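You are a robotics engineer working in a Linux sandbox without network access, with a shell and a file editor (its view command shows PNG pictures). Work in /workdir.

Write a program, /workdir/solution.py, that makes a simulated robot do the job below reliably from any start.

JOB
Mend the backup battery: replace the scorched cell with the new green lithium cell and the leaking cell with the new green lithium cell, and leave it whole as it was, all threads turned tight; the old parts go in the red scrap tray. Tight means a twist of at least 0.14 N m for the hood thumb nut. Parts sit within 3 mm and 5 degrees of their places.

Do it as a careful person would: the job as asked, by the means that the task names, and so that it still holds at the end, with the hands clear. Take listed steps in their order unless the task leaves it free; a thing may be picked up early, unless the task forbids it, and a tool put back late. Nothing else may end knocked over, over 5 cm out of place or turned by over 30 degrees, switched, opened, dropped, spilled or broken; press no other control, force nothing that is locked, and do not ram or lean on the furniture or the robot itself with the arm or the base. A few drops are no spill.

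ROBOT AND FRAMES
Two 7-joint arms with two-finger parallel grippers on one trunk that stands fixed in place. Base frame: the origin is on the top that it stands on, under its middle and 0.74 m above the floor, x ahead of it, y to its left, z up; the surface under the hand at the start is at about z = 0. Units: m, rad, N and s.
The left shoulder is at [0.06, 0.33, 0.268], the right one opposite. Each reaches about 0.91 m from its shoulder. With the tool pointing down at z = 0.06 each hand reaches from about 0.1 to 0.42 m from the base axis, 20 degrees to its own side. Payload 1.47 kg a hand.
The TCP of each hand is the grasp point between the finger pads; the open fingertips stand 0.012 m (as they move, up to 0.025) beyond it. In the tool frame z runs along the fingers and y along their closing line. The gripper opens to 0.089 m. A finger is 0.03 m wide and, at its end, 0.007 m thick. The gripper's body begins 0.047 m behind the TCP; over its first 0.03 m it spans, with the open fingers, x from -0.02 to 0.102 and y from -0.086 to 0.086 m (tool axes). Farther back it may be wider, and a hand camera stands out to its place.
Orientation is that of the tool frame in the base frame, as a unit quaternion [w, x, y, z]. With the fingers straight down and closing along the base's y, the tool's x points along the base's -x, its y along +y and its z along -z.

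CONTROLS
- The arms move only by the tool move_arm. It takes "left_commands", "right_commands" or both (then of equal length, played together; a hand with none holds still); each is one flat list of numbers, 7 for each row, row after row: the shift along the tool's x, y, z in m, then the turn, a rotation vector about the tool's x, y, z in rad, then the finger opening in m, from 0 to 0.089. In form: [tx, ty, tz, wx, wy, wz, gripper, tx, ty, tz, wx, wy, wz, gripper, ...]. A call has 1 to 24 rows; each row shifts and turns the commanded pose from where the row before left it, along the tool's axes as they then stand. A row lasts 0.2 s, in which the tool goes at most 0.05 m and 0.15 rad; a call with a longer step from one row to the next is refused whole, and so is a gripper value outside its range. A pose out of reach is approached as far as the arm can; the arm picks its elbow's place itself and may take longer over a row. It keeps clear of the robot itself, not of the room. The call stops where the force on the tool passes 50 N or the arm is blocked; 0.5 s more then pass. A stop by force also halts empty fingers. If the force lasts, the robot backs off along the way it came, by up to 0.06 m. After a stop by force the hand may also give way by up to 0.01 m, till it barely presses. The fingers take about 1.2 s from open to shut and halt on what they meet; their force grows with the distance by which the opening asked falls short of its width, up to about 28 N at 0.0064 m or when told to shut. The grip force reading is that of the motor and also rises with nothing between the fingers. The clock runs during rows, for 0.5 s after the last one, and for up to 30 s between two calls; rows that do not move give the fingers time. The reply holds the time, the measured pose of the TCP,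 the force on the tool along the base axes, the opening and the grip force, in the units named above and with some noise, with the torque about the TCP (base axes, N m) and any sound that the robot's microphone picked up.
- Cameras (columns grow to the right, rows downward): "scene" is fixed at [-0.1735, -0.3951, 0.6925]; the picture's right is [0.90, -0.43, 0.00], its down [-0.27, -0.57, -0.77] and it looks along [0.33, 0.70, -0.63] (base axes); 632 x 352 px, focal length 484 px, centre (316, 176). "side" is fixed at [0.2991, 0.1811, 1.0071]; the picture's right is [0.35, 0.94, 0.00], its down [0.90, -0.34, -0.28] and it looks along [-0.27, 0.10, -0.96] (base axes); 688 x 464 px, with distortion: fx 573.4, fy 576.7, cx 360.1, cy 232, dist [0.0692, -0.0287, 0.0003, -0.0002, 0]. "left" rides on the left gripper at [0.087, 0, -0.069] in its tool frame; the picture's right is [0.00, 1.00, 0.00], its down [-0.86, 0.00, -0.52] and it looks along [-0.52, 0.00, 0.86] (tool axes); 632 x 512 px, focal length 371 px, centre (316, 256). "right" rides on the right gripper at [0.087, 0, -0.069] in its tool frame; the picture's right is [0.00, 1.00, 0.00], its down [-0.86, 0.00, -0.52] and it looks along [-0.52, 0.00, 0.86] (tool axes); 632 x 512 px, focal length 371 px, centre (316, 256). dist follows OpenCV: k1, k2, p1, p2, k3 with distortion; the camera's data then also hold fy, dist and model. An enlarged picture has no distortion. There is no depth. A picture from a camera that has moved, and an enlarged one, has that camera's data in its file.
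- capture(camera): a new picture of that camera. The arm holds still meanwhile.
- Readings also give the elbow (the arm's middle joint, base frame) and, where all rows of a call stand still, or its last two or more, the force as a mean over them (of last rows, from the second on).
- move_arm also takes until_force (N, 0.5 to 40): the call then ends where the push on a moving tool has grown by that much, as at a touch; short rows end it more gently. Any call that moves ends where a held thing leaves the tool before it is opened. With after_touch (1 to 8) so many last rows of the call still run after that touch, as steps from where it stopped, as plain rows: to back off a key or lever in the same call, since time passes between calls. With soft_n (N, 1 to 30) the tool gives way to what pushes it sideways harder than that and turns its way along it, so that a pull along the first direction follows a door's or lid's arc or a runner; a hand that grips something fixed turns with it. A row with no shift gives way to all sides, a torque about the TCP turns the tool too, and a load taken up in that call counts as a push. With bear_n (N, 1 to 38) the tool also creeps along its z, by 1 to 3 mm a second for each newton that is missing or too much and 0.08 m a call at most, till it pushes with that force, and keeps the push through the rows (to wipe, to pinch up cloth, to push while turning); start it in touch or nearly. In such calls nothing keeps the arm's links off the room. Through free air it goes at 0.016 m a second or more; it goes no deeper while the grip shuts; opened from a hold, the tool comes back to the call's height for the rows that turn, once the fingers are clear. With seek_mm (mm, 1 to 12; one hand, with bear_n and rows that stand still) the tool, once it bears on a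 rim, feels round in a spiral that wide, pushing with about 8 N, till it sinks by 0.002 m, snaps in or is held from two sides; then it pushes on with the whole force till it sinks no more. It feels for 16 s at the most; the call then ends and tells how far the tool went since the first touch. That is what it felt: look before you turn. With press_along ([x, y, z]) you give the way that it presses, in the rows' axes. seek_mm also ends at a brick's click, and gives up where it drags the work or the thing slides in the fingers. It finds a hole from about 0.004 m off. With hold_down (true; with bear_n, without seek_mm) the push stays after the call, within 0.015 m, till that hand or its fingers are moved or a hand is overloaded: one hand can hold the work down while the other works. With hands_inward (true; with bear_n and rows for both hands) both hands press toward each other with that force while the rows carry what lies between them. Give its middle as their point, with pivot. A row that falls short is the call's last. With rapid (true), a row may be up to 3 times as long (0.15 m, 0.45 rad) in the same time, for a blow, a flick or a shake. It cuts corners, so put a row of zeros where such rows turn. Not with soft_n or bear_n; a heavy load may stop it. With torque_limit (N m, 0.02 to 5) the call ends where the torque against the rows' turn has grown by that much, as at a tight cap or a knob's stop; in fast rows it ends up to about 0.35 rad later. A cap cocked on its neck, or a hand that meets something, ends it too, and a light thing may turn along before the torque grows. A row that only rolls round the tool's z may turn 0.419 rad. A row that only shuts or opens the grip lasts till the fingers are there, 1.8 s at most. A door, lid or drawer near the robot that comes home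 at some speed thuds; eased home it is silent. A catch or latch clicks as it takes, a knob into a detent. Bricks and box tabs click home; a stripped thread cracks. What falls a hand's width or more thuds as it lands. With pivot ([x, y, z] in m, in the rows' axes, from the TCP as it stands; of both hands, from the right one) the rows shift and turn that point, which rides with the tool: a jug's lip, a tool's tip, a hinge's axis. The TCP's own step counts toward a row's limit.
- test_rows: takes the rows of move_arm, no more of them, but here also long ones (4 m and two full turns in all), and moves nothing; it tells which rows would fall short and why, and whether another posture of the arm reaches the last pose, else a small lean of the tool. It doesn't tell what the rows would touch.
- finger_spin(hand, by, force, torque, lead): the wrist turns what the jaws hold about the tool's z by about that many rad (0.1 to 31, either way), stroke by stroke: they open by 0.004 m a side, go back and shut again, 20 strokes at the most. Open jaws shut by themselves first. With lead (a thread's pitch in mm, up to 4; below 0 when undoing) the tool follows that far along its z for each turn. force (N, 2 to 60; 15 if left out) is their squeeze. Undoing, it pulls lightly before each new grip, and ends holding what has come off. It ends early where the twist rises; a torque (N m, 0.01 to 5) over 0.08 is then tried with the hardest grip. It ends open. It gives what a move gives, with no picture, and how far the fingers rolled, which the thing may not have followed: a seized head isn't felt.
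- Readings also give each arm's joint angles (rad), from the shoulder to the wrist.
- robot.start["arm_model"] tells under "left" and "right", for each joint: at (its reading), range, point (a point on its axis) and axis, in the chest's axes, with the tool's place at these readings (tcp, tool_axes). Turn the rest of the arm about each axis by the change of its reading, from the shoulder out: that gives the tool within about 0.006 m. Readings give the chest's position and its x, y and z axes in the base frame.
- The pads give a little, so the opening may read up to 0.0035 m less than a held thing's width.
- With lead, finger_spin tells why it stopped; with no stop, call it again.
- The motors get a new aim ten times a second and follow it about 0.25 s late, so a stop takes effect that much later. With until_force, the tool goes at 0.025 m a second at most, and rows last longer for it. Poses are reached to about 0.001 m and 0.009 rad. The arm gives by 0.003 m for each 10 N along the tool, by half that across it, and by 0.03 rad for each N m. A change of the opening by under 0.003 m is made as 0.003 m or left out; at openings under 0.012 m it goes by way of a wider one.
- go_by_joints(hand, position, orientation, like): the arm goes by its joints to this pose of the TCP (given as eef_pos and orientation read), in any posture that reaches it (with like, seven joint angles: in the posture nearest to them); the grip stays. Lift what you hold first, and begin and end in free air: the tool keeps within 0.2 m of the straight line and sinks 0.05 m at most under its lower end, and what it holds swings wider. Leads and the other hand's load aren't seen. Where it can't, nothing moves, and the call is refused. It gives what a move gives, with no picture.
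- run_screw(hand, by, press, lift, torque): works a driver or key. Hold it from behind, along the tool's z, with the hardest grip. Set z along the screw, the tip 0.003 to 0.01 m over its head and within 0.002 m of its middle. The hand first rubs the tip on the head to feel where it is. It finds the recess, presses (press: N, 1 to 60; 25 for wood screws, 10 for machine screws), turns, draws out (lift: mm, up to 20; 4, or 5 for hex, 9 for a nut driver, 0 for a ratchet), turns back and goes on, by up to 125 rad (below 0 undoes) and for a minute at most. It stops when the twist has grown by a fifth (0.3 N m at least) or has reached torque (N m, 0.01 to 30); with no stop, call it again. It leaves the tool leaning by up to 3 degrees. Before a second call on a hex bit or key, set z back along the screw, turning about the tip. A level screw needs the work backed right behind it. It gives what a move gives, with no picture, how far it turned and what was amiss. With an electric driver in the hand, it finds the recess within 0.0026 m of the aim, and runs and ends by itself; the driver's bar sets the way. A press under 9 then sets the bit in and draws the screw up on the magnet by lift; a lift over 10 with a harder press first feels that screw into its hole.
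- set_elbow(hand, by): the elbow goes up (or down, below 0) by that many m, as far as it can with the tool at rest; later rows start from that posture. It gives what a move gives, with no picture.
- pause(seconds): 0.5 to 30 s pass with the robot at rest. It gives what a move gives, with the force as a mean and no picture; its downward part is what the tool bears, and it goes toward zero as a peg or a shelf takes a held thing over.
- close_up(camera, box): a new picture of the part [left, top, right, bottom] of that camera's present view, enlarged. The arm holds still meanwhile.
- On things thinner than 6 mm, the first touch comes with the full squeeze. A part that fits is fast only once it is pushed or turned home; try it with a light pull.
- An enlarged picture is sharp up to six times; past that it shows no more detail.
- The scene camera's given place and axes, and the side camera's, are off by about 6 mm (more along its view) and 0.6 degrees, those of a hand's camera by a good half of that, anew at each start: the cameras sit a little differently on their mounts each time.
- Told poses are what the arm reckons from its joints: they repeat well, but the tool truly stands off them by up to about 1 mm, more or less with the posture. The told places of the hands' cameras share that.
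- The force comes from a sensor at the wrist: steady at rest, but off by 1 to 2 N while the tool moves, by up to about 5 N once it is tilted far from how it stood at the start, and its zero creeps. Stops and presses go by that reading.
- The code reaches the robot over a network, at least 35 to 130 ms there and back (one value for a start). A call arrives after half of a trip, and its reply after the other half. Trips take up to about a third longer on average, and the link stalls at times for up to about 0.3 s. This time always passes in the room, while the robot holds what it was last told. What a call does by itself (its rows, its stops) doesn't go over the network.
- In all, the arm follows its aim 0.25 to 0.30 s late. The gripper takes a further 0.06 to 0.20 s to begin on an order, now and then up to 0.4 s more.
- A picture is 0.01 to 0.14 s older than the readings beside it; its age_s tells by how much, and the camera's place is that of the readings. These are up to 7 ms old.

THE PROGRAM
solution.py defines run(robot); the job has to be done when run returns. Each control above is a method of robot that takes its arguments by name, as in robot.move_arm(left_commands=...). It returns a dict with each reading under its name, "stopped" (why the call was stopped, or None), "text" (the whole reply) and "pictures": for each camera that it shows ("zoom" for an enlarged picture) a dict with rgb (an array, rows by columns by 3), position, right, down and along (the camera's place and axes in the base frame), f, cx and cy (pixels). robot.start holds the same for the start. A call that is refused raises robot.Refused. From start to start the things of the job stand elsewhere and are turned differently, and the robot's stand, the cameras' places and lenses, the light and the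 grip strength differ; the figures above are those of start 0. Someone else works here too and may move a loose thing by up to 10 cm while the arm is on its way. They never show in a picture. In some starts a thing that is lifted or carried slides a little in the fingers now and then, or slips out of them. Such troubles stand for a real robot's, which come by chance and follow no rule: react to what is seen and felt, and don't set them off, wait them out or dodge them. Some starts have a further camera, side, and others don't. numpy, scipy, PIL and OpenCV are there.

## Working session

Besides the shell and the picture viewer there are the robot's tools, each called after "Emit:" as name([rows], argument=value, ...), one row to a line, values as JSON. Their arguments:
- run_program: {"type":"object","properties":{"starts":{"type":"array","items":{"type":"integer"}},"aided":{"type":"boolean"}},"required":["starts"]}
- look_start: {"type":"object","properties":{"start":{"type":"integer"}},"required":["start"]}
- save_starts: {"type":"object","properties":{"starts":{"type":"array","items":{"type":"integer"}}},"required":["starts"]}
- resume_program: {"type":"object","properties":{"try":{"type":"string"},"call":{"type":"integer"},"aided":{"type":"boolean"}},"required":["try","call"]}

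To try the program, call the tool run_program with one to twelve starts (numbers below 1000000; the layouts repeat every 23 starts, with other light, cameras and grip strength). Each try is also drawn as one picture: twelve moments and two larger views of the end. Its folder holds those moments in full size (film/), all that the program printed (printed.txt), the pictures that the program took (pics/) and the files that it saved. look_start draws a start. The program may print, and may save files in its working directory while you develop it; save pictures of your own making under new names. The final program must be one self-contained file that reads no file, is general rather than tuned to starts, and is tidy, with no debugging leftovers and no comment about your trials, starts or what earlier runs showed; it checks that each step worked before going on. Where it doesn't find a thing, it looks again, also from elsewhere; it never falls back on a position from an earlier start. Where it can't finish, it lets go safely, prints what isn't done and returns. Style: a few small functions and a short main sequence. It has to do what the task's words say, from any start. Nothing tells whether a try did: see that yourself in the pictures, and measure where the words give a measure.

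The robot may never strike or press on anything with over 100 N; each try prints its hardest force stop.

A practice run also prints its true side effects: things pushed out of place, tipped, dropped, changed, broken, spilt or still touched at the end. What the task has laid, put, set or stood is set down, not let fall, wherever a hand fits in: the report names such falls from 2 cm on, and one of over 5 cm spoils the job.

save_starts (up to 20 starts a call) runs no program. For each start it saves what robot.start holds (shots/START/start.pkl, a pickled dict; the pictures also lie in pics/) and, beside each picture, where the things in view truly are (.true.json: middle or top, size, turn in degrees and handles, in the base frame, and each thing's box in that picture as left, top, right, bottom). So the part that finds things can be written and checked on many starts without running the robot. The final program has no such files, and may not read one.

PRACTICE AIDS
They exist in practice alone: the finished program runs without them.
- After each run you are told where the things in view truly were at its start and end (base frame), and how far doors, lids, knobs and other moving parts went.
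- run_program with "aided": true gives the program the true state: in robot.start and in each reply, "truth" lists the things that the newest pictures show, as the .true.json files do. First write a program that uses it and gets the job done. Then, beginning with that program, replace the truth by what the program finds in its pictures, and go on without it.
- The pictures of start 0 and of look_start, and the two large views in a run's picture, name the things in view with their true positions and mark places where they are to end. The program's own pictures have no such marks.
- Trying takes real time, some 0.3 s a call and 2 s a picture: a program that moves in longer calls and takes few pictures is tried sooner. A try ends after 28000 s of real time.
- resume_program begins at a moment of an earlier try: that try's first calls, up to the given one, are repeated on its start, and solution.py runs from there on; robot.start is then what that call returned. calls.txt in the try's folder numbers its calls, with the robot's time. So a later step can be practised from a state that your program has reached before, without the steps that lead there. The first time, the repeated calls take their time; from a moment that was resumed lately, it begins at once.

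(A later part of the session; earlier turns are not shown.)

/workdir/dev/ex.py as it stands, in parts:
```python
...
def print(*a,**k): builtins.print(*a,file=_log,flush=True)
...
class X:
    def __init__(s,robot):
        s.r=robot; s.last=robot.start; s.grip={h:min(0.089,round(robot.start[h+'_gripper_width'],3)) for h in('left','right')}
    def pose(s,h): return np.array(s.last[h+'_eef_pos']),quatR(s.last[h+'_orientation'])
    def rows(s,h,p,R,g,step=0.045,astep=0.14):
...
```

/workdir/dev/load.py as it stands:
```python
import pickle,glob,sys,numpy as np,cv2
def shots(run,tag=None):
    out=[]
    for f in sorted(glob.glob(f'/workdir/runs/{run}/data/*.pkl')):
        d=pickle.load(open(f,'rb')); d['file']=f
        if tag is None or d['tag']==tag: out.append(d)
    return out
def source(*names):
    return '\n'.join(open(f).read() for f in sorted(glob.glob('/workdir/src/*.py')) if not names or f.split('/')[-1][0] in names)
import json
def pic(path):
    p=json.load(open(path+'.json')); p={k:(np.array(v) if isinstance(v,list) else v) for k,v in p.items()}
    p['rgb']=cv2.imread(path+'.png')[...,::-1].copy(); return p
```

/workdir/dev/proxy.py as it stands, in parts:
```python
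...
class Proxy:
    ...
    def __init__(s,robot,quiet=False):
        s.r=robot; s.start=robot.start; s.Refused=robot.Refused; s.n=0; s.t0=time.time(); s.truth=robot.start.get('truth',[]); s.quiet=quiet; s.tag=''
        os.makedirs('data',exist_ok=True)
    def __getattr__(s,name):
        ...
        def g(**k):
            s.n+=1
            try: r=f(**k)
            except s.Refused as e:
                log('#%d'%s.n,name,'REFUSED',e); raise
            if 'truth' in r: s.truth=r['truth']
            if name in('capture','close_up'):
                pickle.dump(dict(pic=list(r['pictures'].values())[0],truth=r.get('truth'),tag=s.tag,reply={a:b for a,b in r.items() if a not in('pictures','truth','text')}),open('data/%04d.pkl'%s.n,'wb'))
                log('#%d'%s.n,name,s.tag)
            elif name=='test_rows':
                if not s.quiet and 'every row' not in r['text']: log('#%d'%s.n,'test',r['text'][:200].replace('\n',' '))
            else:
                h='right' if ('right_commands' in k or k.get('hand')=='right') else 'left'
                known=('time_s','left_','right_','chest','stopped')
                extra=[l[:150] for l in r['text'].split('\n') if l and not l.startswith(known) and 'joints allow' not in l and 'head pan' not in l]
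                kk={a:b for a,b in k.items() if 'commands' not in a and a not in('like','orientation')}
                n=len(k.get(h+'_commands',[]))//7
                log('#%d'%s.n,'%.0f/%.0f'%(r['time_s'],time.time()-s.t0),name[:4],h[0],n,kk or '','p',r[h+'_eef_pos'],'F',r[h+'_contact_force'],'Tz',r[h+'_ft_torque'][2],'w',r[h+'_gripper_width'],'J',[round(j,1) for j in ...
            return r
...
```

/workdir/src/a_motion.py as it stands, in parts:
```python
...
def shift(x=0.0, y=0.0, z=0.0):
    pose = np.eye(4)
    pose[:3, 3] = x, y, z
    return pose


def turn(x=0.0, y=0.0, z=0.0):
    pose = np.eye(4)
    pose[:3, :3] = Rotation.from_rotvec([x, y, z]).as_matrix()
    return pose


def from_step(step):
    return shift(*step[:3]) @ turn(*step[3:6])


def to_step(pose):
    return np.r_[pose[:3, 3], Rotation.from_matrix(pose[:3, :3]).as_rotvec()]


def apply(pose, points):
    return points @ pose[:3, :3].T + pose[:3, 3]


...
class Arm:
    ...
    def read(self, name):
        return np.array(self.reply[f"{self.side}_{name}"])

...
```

View /tmp/m.png

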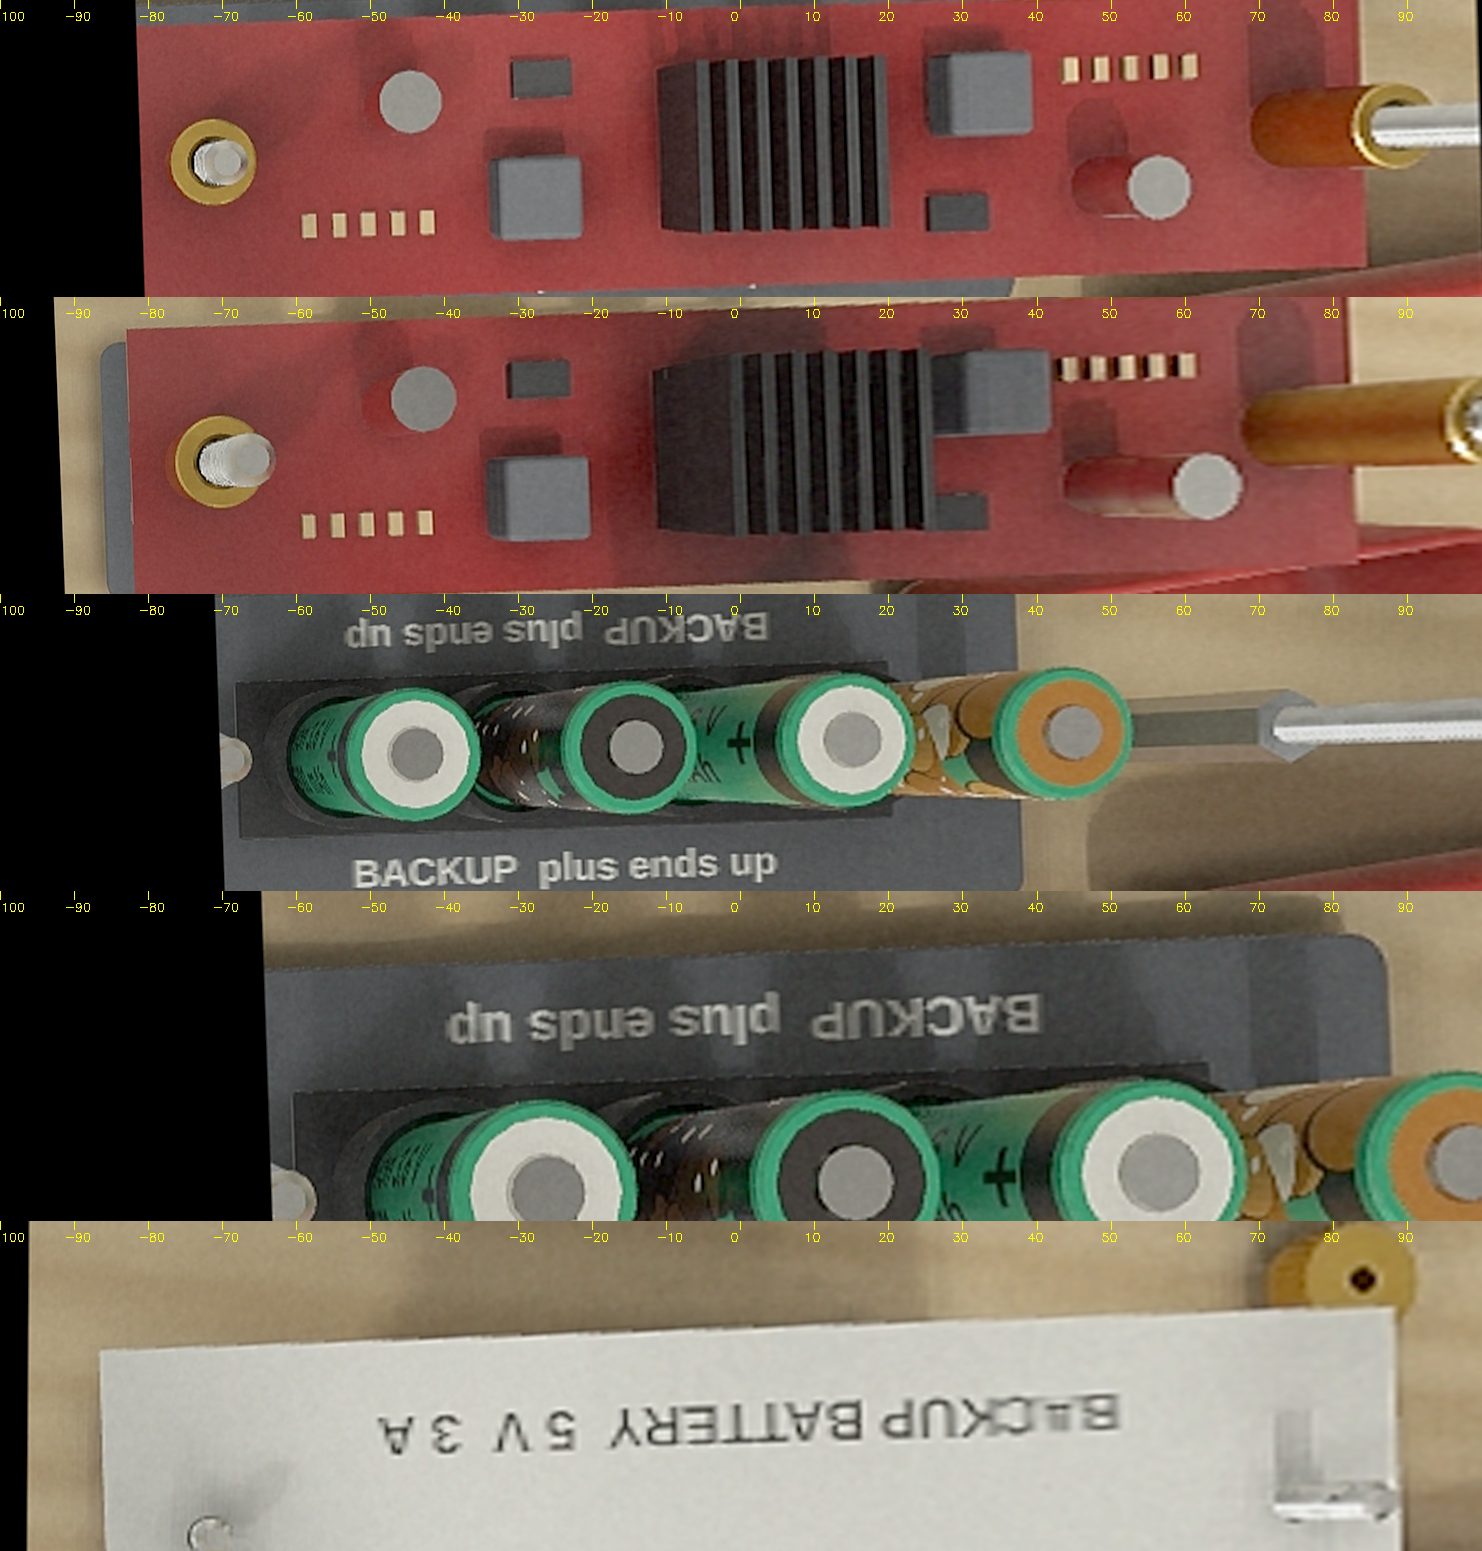

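```bash
cd /workdir; ls src dev runs | tr '\n' ' '; cat > /tmp/t4.py <<'EOF'
import sys; sys.path.insert(0,'/workdir/dev')
from load import *
exec(source('a'))
def chroma(rgb):
    l=np.log(cv2.GaussianBlur(rgb.astype(np.float32),(0,0),1.0)+6)
    return np.dstack([l[...,0]-l[...,1],l[...,1]-l[...,2],l[...,1]])
def cam(p):
    T=np.eye(4); T[:3,:3]=np.array([p['right'],p['down'],p['along']]).T; T[:3,3]=p['position']; return T
def proj(p,X):
    q=apply(inv(cam(p)),X); return q[...,:2]/q[...,2:]*p['f']+[p['cx']-.5,p['cy']-.5]
for run in ('018_start23','018_start32','019_start15','019_start22'):
    S=shots(run)
    allc=np.concatenate([chroma(d['pic']['rgb'])[::4,::4].reshape(-1,3) for d in S if d['tag']=='survey'])
    wood=np.median(allc[(allc[:,0]>-0.05)&(allc[:,0]<0.4)&(allc[:,1]>0.2)&(allc[:,1]<0.6)],0)
    acc={}
    for d in S:
        c=chroma(d['pic']['rgb'])-wood+[0.17,0.33,0]
        for t in d['truth']:
            if 'centre' not in t: continue
            P=shift(*t['centre'])@turn(z=np.radians(t.get('yaw') or 0))
            n=t['name']
            if 'nut' in n: X=[[0.006,0,0.0065],[-0.006,0,0.0065]]
            elif 'grey' in n: X=[[0.04,0,0.012],[-0.04,0,0.012]]
            elif 'base' in n: X=[[0.07,0.026,-0.046],[-0.07,-0.026,-0.046]]
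            elif 'green' in n and abs(t['centre'][2]-0.043)>0.002: X=[[0,0,0]]
            elif 'tray' in n: X=[[0,0,0]]
            elif 'terminal' in n or 'holder' in n or n=='teal t-shirt': X=[[0,0,0]]
            else: continue
            for u,v in proj(d['pic'],apply(P,np.array(X))):
                if 5<u<627 and 5<v<315: acc.setdefault(n,[]).append(c[int(v+.5),int(u+.5)])
    print(run,wood.round(2))
    for n,v in sorted(acc.items()):
        q=np.percentile(v,[10,50,90],axis=0).T.round(2); print('  %-22s'%n,len(v),'a',q[0],'b',q[1],'l',q[2])
EOF
python /tmp/t4.py
```

```text
dev: __pycache__ ex.py load.py mont.py pp.sh proxy.py  runs: 003_start0 004_start0 005_start10 006_start10 007_start10 008_start10 009_start10 010_start10 011_start10 012_start10 013_start10 014_start10 015_start10 016_start10 017_start21 017_start9 018_start23 018_start32 019_start15 019_start22  src: a_motion.py 018_start23 [0.17 0.3  4.99]
  backup battery base    26 a [0.   0.02 0.04] b [0.02 0.04 0.1 ] l [-0.95 -0.8   0.18]
  green lithium cell     15 a [-0.7  -0.62 -0.25] b [0.46 0.5  0.51] l [-0.58 -0.43 -0.13]
  grey battery hood      12 a [0.02 0.03 0.03] b [0.08 0.09 0.09] l [0.2  0.25 0.3 ]
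  hood thumb nut         23 a [0.02 0.23 0.28] b [0.47 0.87 0.93] l [-0.43  0.26  0.55]
  new cell holder        7 a [0.01 0.01 0.02] b [0.04 0.04 0.05] l [-1.39 -1.21 -1.05]
  red scrap tray         7 a [1.07 1.25 1.29] b [0.12 0.15 0.16] l [-1.12 -1.07 -0.86]
  six pole terminal      8 a [-0.64 -0.49 -0.26] b [0.32 0.46 0.54] l [-0.34 -0.05  0.09]
  teal t-shirt           3 a [-0.58 -0.57 -0.56] b [0.09 0.1  0.1 ] l [-0.56 -0.52 -0.38]
018_start32 [0.17 0.37 4.89]
  backup battery base    21 a [-0.01  0.01  0.07] b [0.01 0.03 0.17] l [-0.72 -0.55  0.25]
  green lithium cell     18 a [-0.8  -0.59 -0.44] b [0.45 0.49 0.55] l [-0.64 -0.44 -0.21]
  grey battery hood      12 a [0.02 0.02 0.03] b [0.08 0.08 0.09] l [0.3  0.33 0.37]
  hood thumb nut         21 a [-0.    0.24  0.28] b [0.06 0.79 0.94] l [-0.33 -0.09  0.67]
  new cell holder        5 a [-0.76 -0.32  0.  ] b [0.04 0.34 0.45] l [-1.4  -0.84 -0.49]
  red scrap tray         4 a [0.98 1.19 1.26] b [0.11 0.15 0.16] l [-1.1  -1.03 -0.76]
  six pole terminal      7 a [-0.65 -0.58 -0.32] b [0.34 0.51 0.71] l [-0.71 -0.06  0.2 ]
019_start15 [0.15 0.29 4.81]
  backup battery base    29 a [-0.01  0.02  0.07] b [0.02 0.07 0.15] l [-0.99 -0.67  0.23]
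  green lithium cell     18 a [-0.75 -0.65 -0.13] b [0.2  0.39 0.44] l [-0.65 -0.31  0.24]
  grey battery hood      21 a [0.02 0.02 0.03] b [0.08 0.09 0.11] l [0.08 0.24 0.33]
  hood thumb nut         41 a [0.22 0.27 0.3 ] b [0.6  0.9  0.96] l [-0.43 -0.19  0.1 ]
  new cell holder        11 a [-0.03 -0.    0.02] b [0.01 0.04 0.07] l [-1.37 -1.14 -1.01]
  red scrap tray         7 a [0.93 1.02 1.16] b [0.09 0.11 0.12] l [-0.91 -0.74 -0.66]
  six pole terminal      8 a [-0.42 -0.08  0.23] b [0.17 0.41 0.7 ] l [-0.68 -0.01  0.08]
019_start22 [0.16 0.3  4.85]
  backup battery base    28 a [-0.01  0.02  0.05] b [0.02 0.05 0.11] l [-0.97 -0.56  0.21]
  green lithium cell     20 a [-0.84 -0.63 -0.37] b [0.25 0.36 0.42] l [-0.43 -0.09  0.05]
  grey battery hood      21 a [0.02 0.02 0.03] b [0.09 0.09 0.11] l [0.18 0.24 0.32]
  hood thumb nut         38 a [0.09 0.27 0.28] b [0.63 0.9  0.92] l [-0.23 -0.08  0.64]
  new cell holder        8 a [-0.01 -0.    0.01] b [0.03 0.04 0.05] l [-1.2  -1.14 -1.04]
  red scrap tray         5 a [0.94 1.   1.12] b [0.09 0.11 0.12] l [-0.92 -0.7  -0.62]
  six pole terminal      8 a [-0.66 -0.5  -0.4 ] b [0.39 0.45 0.62] l [-0.49 -0.16 -0.02]
```

```bash
cd /workdir; cat > src/b_vision.py <<'EOF'


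# Colour classes: least and greatest log(red/green), log(green/blue) and log brightness.
COLOURS = {
    "wood": ((0.11, 0.245, -2.0), (0.23, 0.415, 2.0)),
    "grey": ((-0.08, -0.04, -0.45), (0.10, 0.20, 2.0)),
    "dark": ((-0.20, -0.15, -5.0), (0.20, 0.22, -0.4)),
    "green": ((-2.0, 0.20, -3.0), (-0.25, 1.0, 2.0)),
    "red": ((0.45, -0.25, -3.0), (2.5, 0.35, 2.0)),
    "brass": ((0.05, 0.55, -3.0), (0.75, 2.0, 2.0)),
}
WOOD = np.array([0.17, 0.33, 0.0], np.float32)
BINS, UP = 8, (0, 0, 1)
rng = np.random.default_rng(0)


def marks_at(points, tangents, normals, colour=None, bulge=0.0):
    """Rows of place, direction, facing, outline offset and picture layer (-1 for an edge)."""
    layer = BINS + list(COLOURS).index(colour) if colour else -1
    return np.hstack([*np.broadcast_arrays(points, tangents, normals), np.full((len(points), 2), (bulge, layer))])


def circle(size, z=0.0, colour=None, wall=False, count=24):
    angles = np.arange(count) * 2 * np.pi / count
    out = np.c_[np.cos(angles), np.sin(angles), 0 * angles]
    return marks_at(out * size + (0, 0, z), np.cross(UP, out), out if wall else UP, colour)


def line(a, b, colour=None, bulge=0.0, count=12):
    return marks_at(np.linspace(a, b, count + 2)[1:-1], np.subtract(b, a), UP, colour, bulge)


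def rectangle(length, width, z=0.0, colour=None):
    corners = np.array([(1, 1, 2), (1, -1, 2), (-1, -1, 2), (-1, 1, 2)]) * (length, width, z) / 2
    return np.vstack([line(a, b, colour, count=int(6 + 70 * norm(a - b))) for a, b in zip(corners, np.roll(corners, 1, 0))])


def walls(size, top, bottom):
    return np.vstack([line((0, 0, top), (0, 0, bottom), bulge=b, count=8) for b in (size, -size)])


def moved(marks, *offset):
    return marks + np.r_[offset, np.zeros(8)]


def pair(marks, spacing):
    return np.vstack([moved(marks, x, 0, 0) for x in (-spacing, spacing)])


def box(low, high, step=0.006):
    """Points on the faces of a box."""
    axes = [np.linspace(a, b, int(abs(b - a) / step) + 2) for a, b in zip(low, high)]
    points = np.stack(np.meshgrid(*axes), -1).reshape(-1, 3)
    return points[(np.isclose(points, low) | np.isclose(points, high)).any(1)]


def finger_reach(opening):
    return np.interp(opening, [0.02, 0.04, 0.055, 0.07, WIDE], [0.0253, 0.0243, 0.0221, 0.0189, 0.0125])


def finger_boxes(opening):
    tip = finger_reach(opening)
    return [box((-0.015, side * (opening / 2 + inner), tip - back), (0.015, side * (opening / 2 + outer), tip - front))
            for side in (-1, 1)
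            for inner, outer, front, back in ((0, 0.007, 0, 0.022), (0, 0.013, 0.022, 0.06), (0.005, 0.042, 0.045, 0.075))]


def chroma(rgb):
    light = np.log(cv2.GaussianBlur(rgb.astype(np.float32), (0, 0), 1.0) + 6)
    return light - np.dstack([light[..., 1:], 0 * light[..., 0]]) if False else np.dstack(
        [light[..., 0] - light[..., 1], light[..., 1] - light[..., 2], light[..., 1]])


def wood_colour(pictures):
    pixels = np.vstack([chroma(picture["rgb"])[::4, ::4].reshape(-1, 3) for picture in pictures])
    return np.median(pixels[(abs(pixels[:, :2] - (0.17, 0.4)) < (0.22, 0.2)).all(1)], 0)


def edge_layers(rgb):
    """How clearly an edge of each direction runs through each pixel, from 0 to 1."""
    smooth = cv2.GaussianBlur(rgb.astype(np.float32), (0, 0), 0.9)
    gx, gy = (cv2.Sobel(smooth, -1, *order) / 8 for order in ((1, 0), (0, 1)))
    xx, xy, yy = (cv2.transform(a * b, np.ones((1, 3))) for a, b in ((gx, gx), (gx, gy), (gy, gy)))
    nearby = cv2.blur(cv2.dilate(xx + yy, np.ones((5, 5))), (5, 5)) + (1.5 + 0.025 * smooth[..., 1]) ** 2
    angles = np.arange(BINS, dtype=np.float32) * np.float32(2 * np.pi / BINS)
    layers = [np.maximum((xx - yy) * np.cos(a) + 2 * xy * np.sin(a), 0) / nearby for a in angles]
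    return [0.8 * layer + 0.6 * cv2.GaussianBlur(layer, (0, 0), 3) for layer in layers]


class View:
    """A picture of the hand's camera, as layers of edges and colours."""
    mount = np.eye(4)

    def __init__(self, picture, wood, hidden=()):
        self.told = shift(*picture["position"])
        self.told[:3, :3] = np.c_[picture["right"], picture["down"], picture["along"]]
        self.focal, self.centre = picture["f"], np.array([picture["cx"], picture["cy"]]) - 0.5
        colour = chroma(picture["rgb"]) - wood + WOOD
        masks = {name: cv2.inRange(colour, *limits) / np.float32(255) for name, limits in COLOURS.items()}
        masks["brass"][picture["rgb"][..., 0] > 250] = 1
        self.layers = np.array(edge_layers(picture["rgb"]) + [cv2.blur(mask, (3, 3)) for mask in masks.values()])
        blind = np.pad(np.zeros(np.subtract(colour.shape[:2], 4), np.uint8), 2, constant_values=1)
        for points in hidden:
            cv2.fillConvexPoly(blind, cv2.convexHull(self.project(points).astype(np.int32)), 1)
        self.layers[:, cv2.dilate(blind, np.ones((5, 5))) > 0] = np.nan

    def layer(self, colour):
        return self.layers[BINS + list(COLOURS).index(colour)]

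    def pixels(self, seen):
        return seen[..., :2] / np.maximum(seen[..., 2:], 0.005) * self.focal + self.centre

    def project(self, points):
        return self.pixels(apply(inv(self.told @ View.mount), points))

    def match(self, marks, poses):
        """How well each mark shows at each pose, and how much it counts there."""
        seen = (inv(self.told @ View.mount) @ poses).astype(np.float32)
        marks = marks.astype(np.float32)
        point, tangent, normal = (marks[:, i:i + 3] @ seen[:, :3, :3].swapaxes(1, 2) for i in (0, 3, 6))
        point += seen[:, None, :3, 3]
        across = np.cross(point, tangent)
        pixel = self.pixels(point + marks[:, 9:10] * across / norm(across, axis=2, keepdims=True)).astype(np.float32)
        direction = np.round(np.arctan2(across[..., 1], across[..., 0]) * (BINS / np.pi)) % BINS
        height, width = self.layers.shape[1:]
        rows = pixel[..., 1].clip(0, height - 1) + height * np.where(marks[:, 10] < 0, direction, marks[:, 10])
        value = cv2.remap(self.layers.reshape(-1, width), pixel[..., 0].clip(0, width - 1), rows, cv2.INTER_LINEAR)
        facing = (-3 * (normal * point).sum(2) / norm(point, axis=2)).clip(0, 1)
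        return np.nan_to_num(value), np.where(marks[:, 9] != 0, 1, facing) * np.isfinite(value)


def score(marks, views, poses):
    """Geometric mean of how well the edges and the colours show, for each pose."""
    groups = np.c_[marks[:, 10] < 0, marks[:, 10] >= 0].astype(np.float32)
    shown, counted = 0, 0.04 * len(views) * groups.sum(0)
    for view in views:
        value, weight = view.match(marks, poses)
        shown, counted = shown + (value * weight) @ groups, counted + weight @ groups
    return np.sqrt((shown / counted).prod(1))


def best_of(marks, views, poses, count):
    scores = np.concatenate([score(marks, views, poses[i:i + 2000]) for i in range(0, len(poses), 2000)])
    return np.argsort(-scores)[:count]


def fit(marks, views, guess, spread, tries=600):
    """The best pose within the spread (shifts and turns in the guess's axes) and its score."""
    def poses(steps):
        result = np.tile(np.eye(4), (len(steps), 1, 1))
        result[:, :3, 3], result[:, :3, :3] = steps[:, :3], Rotation.from_rotvec(steps[:, 3:]).as_matrix()
        return guess @ result

    spread = np.array(spread)
    steps = rng.uniform(-1, 1, (tries, 6)) * rng.uniform(0, 1, (tries, 1)) ** 0.5 * spread
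    steps = steps[best_of(marks, views, poses(steps), 40)]
    scores = score(marks, views, poses(steps))
    for _ in range(150):
        a, b, leader = steps[rng.permutation(40)], steps[rng.permutation(40)], np.argsort(-scores)[rng.integers(8, size=40)]
        trial = (steps + rng.uniform(0.3, 1, (40, 1)) * (steps[leader] - steps) + 0.6 * (a - b)).clip(-spread, spread)
        fresh = score(marks, views, poses(trial))
        steps[fresh > scores], scores = trial[fresh > scores], np.maximum(fresh, scores)
        if np.ptp(scores) < 0.001:
            break
    return poses(steps)[scores.argmax()], scores.max()


STUD, SOCKETS = 0.074, (-0.045, -0.015, 0.015, 0.045)
NUT = np.vstack([circle(0.0108, count=36), circle(0.0026, count=12), circle(0.007, colour="brass", count=12),
                 circle(0.011, -0.0065, "brass", wall=True, count=12)])
HOOD = np.vstack([rectangle(0.176, 0.052), pair(circle(0.003, count=12), STUD), rectangle(0.168, 0.044, colour="grey")])
BOARD = np.vstack([rectangle(0.168, 0.038), pair(circle(0.005, 0.0144, count=16), STUD),
                   rectangle(0.16, 0.032, colour="red"), circle(0.006, 0.012, "dark", count=8)])
CELL_TOP = np.vstack([circle(0.0072, -0.0006), circle(0.0036, count=12)])
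CELL = np.vstack([CELL_TOP, walls(0.0092, -0.001, -0.065), circle(0.0092, -0.003, wall=True, count=12),
                  circle(0.0092, -0.008, wall=True, count=12), circle(0.0054, -0.0006, "grey", count=12),
                  circle(0.0092, -0.0055, "dark", wall=True), *(circle(0.0092, z, "green", True, 12) for z in (-0.02, -0.04, -0.06))])
BASE = np.vstack([rectangle(0.176, 0.064, 0.008), rectangle(0.168, 0.058, 0.008, "dark")])
TRAY = np.vstack([rectangle(0.11, 0.13), rectangle(0.09, 0.11, -0.01, "red")])
EOF
cat > dev/vis.py <<'EOF'
from load import *
exec(source('a','b'),globals())
def toolpose(d):
    w,x,y,z=d['reply']['left_orientation']
    return from_step(np.r_[d['reply']['left_eef_pos'],Rotation.from_quat([x,y,z,w]).as_rotvec()])
def mkview(d,wood):
    T=toolpose(d); v=View(d['pic'],wood,[apply(T,b) for b in finger_boxes(d['reply']['left_gripper_width'])]); v.rgb=d['pic']['rgb']; return v
def truth(S,name):
    o={}
    for d in S:
        for t in d['truth'] or []:
            if name in t['name'] and 'centre' in t: o[tuple(t['centre'])]=t
    return list(o.values())
def draw(v,items,size=None,scale=3):
    im=v.rgb.copy(); im[np.isnan(v.layers[0])]//=2; im[np.isnan(v.layers[0]),2]+=60
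    im=cv2.resize(im,None,fx=scale,fy=scale,interpolation=cv2.INTER_CUBIC); allp=[]
    for marks,pose in items:
        val,w=v.match(marks,pose[None]); T=inv(v.told@View.mount)@pose
        p=apply(T,marks[:,:3]); a=np.cross(p,marks[:,3:6]@T[:3,:3].T); px=v.pixels(p+marks[:,9:10]*a/norm(a,axis=1,keepdims=True))
        for q,m,x,ww in zip(px,marks,val[0],w[0]):
            if ww>0.2:
                allp.append(q); c=((0,255,255) if x>0.4 else (255,0,255)) if m[10]<0 else ((0,0,255) if x>0.5 else (255,255,0))
                cv2.circle(im,tuple(((q+.5)*scale*16-8).astype(int)),24,c,-1,cv2.LINE_AA,4)
    if size:
        c=(np.mean(allp,0)*scale if allp else np.array([316,256])*scale)
        im=cv2.getRectSubPix(im,size,tuple(map(float,c)))
    return im
def save(ims,cols,f='/tmp/m.png'):
    while len(ims)%cols: ims.append(ims[0]*0)
    cv2.imwrite(f,np.vstack([np.hstack(ims[i:i+cols]) for i in range(0,len(ims),cols)])[...,::-1])
EOF
cat > /tmp/t5.py <<'EOF'
import sys,time; sys.path.insert(0,'/workdir/dev')
from vis import *
ims=[]
for run in ('018_start23','018_start32','019_start15','019_start22'):
    S=shots(run); wood=wood_colour([d['pic'] for d in S if d['tag']=='survey']); View.mount=np.eye(4)
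    t=time.time(); V=[mkview(d,wood) for d in S if d['tag']=='calib']; print(run,'views',time.time()-t)
    nuts=[np.array(t['centre'])*[1,1,0]+[0,0,0.107] for t in truth(S,'nut')]
    obs=[]; t=time.time()
    for v in V:
        for i,n in enumerate(nuts):
            P,s=fit(NUT,[v],shift(*n),[0.008,0.008,0.004,0,0,0])
            print('   %d s=%.2f'%(i,s),((P[:3,3]-n)*1000).round(1),end='')
            if s>0.55: obs.append((v,i,v.project(P[:3,3])))
            if s>0.55 and len(ims)<24 and len(obs)%2: ims.append(draw(v,[(NUT,P)],(260,260)))
        print()
    print('fit time',time.time()-t)
    def res(x):
        View.mount=from_step(x[:6])
        return np.r_[np.concatenate([v.project(x[6+3*i:9+3*i])-px for v,i,px in obs])/0.5,x[:6]/([0.003]*3+[0.005]*3),(x[8::3]-0.107)/0.0007]
    r=least_squares(res,np.r_[np.zeros(6),np.ravel(nuts)],x_scale=0.001); res(r.x)
    print('mount',(r.x[:3]*1000).round(2),np.degrees(r.x[3:6]).round(2),'nuts',((r.x[6:]-np.ravel(nuts))*1000).round(2),'dist',norm(r.x[6:8]-r.x[9:11]).round(5)); print('px',(r.fun[:-8]*0.5).round(1))
save(ims,6)
EOF
python /tmp/t5.py
```

```text
Traceback (most recent call last):
  File "/tmp/t5.py", line 6, in <module>
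    t=time.time(); V=[mkview(d,wood) for d in S if d['tag']=='calib']; print(run,'views',time.time()-t)
                      ~~~~~~^^^^^^^^
  File "/workdir/dev/vis.py", line 7, in mkview
    T=toolpose(d); v=View(d['pic'],wood,[apply(T,b) for b in finger_boxes(d['reply']['left_gripper_width'])]); v.rgb=d['pic']['rgb']; return v
  File "/workdir/dev/vis.py", line 4, in toolpose
    w,x,y,z=d['reply']['left_orientation']
            ~~~~~~~~~~^^^^^^^^^^^^^^^^^^^^
KeyError: 'left_orientation'
```

View /tmp/m.png

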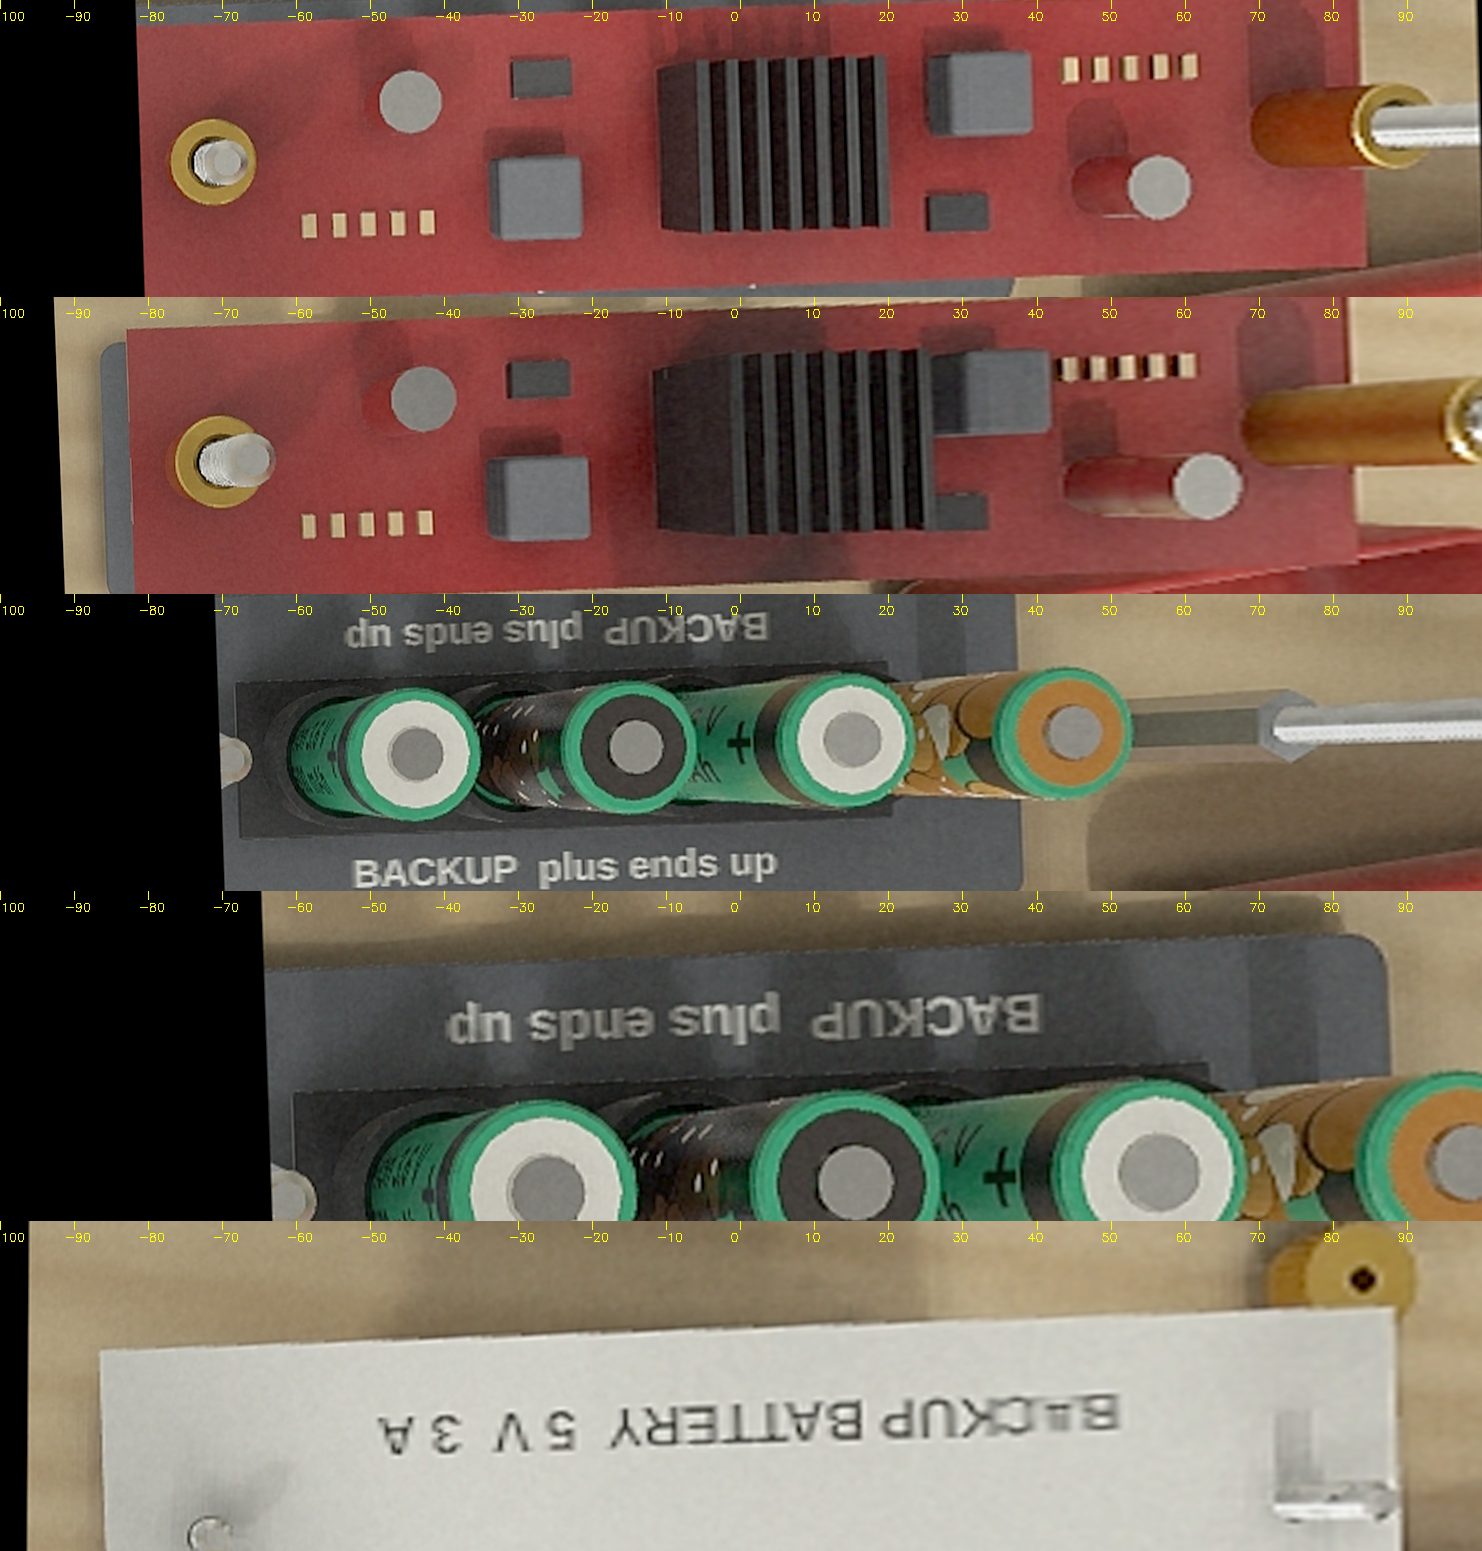

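```bash
cd /workdir; python - <<'EOF'
import re
s=open('dev/proxy.py').read()
s=s.replace("s.quiet=quiet; s.tag=''","s.quiet=quiet; s.tag=''; s.last=robot.start")
s=s.replace("for a,b in r.items() if a not in('pictures','truth','text')","for a,b in s.last.items() if a not in('pictures','truth','text','arm_model')")
s=s.replace("                h='right' if","                s.last=r\n                h='right' if")
open('dev/proxy.py','w').write(s)
s=open('dev/vis.py').read()
s=s.replace('''def toolpose(d):
''','''CAM=shift(0.087,0,-0.069); CAM[:3,:3]=np.array([[0,1,0],[-0.8557,0,-0.5175],[-0.5175,0,0.8557]]).T
def toolpose(d):
    if 'left_orientation' not in d.get('reply',{}):
        p=d['pic']; T=shift(*p['position']); T[:3,:3]=np.c_[p['right'],p['down'],p['along']]; return T@inv(CAM)
''').replace("d['reply']['left_gripper_width']","d.get('reply',{}).get('left_gripper_width',0.089)")
open('dev/vis.py','w').write(s)
s=open('src/b_vision.py').read()
s=s.replace('''    return light - np.dstack([light[..., 1:], 0 * light[..., 0]]) if False else np.dstack(
        [light[..., 0] - light[..., 1], light[..., 1] - light[..., 2], light[..., 1]])''','''    return cv2.transform(light, np.array([(1, -1, 0), (0, 1, -1), (0, 1, 0)], np.float32))''')
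open('src/b_vision.py','w').write(s)
EOF
cat > /tmp/t6.py <<'EOF'
import sys; sys.path.insert(0,'/workdir/dev')
from vis import *
for s in range(0,23,3):
    d=pickle.load(open(f'/workdir/shots/{s}/start.pkl','rb')); p=d['pictures']['left']
    T=toolpose(dict(reply=d)); C=shift(*p['position']); C[:3,:3]=np.c_[p['right'],p['down'],p['along']]
    print(s,p['f'],p['cx'],p['rgb'].shape,(to_step(inv(CAM)@inv(T)@C)*1000).round(1))
print(shots('019_start22')[0]['reply'].keys())
EOF
python /tmp/t6.py; python /tmp/t5.py
```

```text
0 371.3 316.0 (512, 632, 3) [ 0.5  0.7 -1.3 -0.   1.1  0.7]
3 371.3 316.0 (512, 632, 3) [ 0.   1.  -0.8  1.2 -0.2 -0. ]
6 371.3 316.0 (512, 632, 3) [ 0.4  0.9 -0.9  0.1 -1.7  0.6]
9 371.3 316.0 (512, 632, 3) [ 0.2  0.6 -0.7  3.1 -0.5 -0.1]
12 371.3 316.0 (512, 632, 3) [ 0.2  1.2 -0.7  0.5  0.   1.5]
15 371.3 316.0 (512, 632, 3) [-0.1  0.6 -1.   2.6  0.4  1. ]
18 371.3 316.0 (512, 632, 3) [ 0.2  0.6 -0.9 -2.1 -0.3 -0.2]
21 371.3 316.0 (512, 632, 3) [ 0.1  1.4 -1.  -0.4  0.5 -0.6]
dict_keys(['stopped', 'taken'])
018_start23 views 0.5863418579101562
   0 s=0.59 [ 0.2  2.8 -4. ]   1 s=0.65 [-0.   0.7 -0.9]
   0 s=0.60 [-1.1  2.  -3. ]   1 s=0.73 [-0.3 -1.1  1.2]
   0 s=0.66 [ 0.9 -2.3  1.5]   1 s=0.70 [2.1 0.3 4. ]
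   0 s=0.00 [-4.8  1.9 -3. ]   1 s=0.78 [2.8 0.8 2.9]
   0 s=0.61 [-1.4  0.  -1.1]   1 s=0.76 [-0.3 -2.   2. ]
   0 s=0.63 [-4.1 -4.4  1.4]   1 s=0.69 [-2.   0.7  0.4]
fit time 0.34766197204589844
mount [-1.09  1.06 -0.5 ] [0.11 0.13 0.1 ] nuts [-0.49 -0.14 -0.47 -0.35  0.33  0.43] dist 0.14781
px [-0.3  0.2  0.7 -0.8 -0.1 -0.   0.3  0.5 -0.2  0.4 -0.5 -0.1  0.4 -0.1
 -0.3 -0.4 -0.  -0.5  0.3  0.  -0.3  0.7]
018_start32 views 0.3893399238586426
   0 s=0.62 [1.1 3.5 4. ]   1 s=0.63 [0.5 0.6 3.9]
   0 s=0.52 [1.5 3.  3.8]   1 s=0.63 [-0.2  0.3  4. ]
   0 s=0.55 [-1.2  7.  -3. ]   1 s=0.62 [-0.3 -0.9  4. ]
   0 s=0.00 [-1.8  2.  -1.7]   1 s=0.55 [-2.1 -0.5  4. ]
   0 s=0.48 [ 1.   2.8 -4. ]   1 s=0.59 [-0.2  1.9  4. ]
fit time 0.23738837242126465
mount [ 0.07 -2.99  6.73] [-0.12 -0.19 -0.12] nuts [-0.09 -0.08 -0.08  0.16 -0.19  0.49] dist 0.14853
px [-0.1 -0.  -0.2  0.2  0.5  0.1 -0.1  0.  -0.2  0.1  0.1 -0.3 -0.   0.1]
019_start15 views 0.34319162368774414
   0 s=0.60 [4.1 1.4 4. ]   1 s=0.63 [ 4.1 -2.8  4. ]
   0 s=0.43 [ 6.8 -1.4  3.9]   1 s=0.64 [1.9 4.9 4. ]
   0 s=0.68 [-4.1  5.9  3.9]   1 s=0.64 [-4.8  2.7  4. ]
   0 s=0.00 [-1.9 -3.2  1.3]   1 s=0.57 [-6.5  2.2  4. ]
   0 s=0.47 [ 3.   7.6 -2.5]   1 s=0.43 [0.6 6.4 4. ]
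   0 s=0.44 [ 3.  -4.6  0.3]   1 s=0.57 [ 5.7 -0.8  4. ]
fit time 0.3876199722290039
mount [ 4.91 -3.86  6.96] [ 0.02 -0.08 -0.12] nuts [ 0.73  0.21 -0.03 -0.44  0.41  0.47] dist 0.14777
px [-0.2 -0.1  1.2  0.6 -0.3 -0.2 -0.2  0.1 -0.4 -0.1  0.4  0.3 -0.5 -0.5]
019_start22 views 0.40468907356262207
   0 s=0.68 [ 2.8 -1.2 -0.3]   1 s=0.66 [2.3 0.1 1. ]
   0 s=0.64 [ 0.7 -1.5  1.3]   1 s=0.72 [-0.1  2.   0.8]
   0 s=0.69 [-0.9 -3.7  1.2]   1 s=0.69 [-2.1 -0.6 -0. ]
   0 s=0.00 [-6.3 -5.1 -0.9]   1 s=0.72 [-1.9  0.  -0.9]
   0 s=0.64 [ 0.6 -1.3 -0.6]   1 s=0.76 [0.8 0.9 1.1]
   0 s=0.63 [ 2.6 -4.1  0.5]   1 s=0.71 [ 2.3  0.1 -0.3]
fit time 0.23432230949401855
mount [ 1.37 -1.65 -3.65] [ 0.01 -0.12 -0.08] nuts [ 0.35 -0.61  0.    0.26  0.06 -0.12] dist 0.14768
px [-0.3  0.3  0.5  0.1  0.2 -0.2 -0.1  0.1 -0.1  0.  -0.  -0.2  0.3  0.6
 -0.2  0.2 -0.5 -0.1  0.2 -0.3  0.  -0.4]
```

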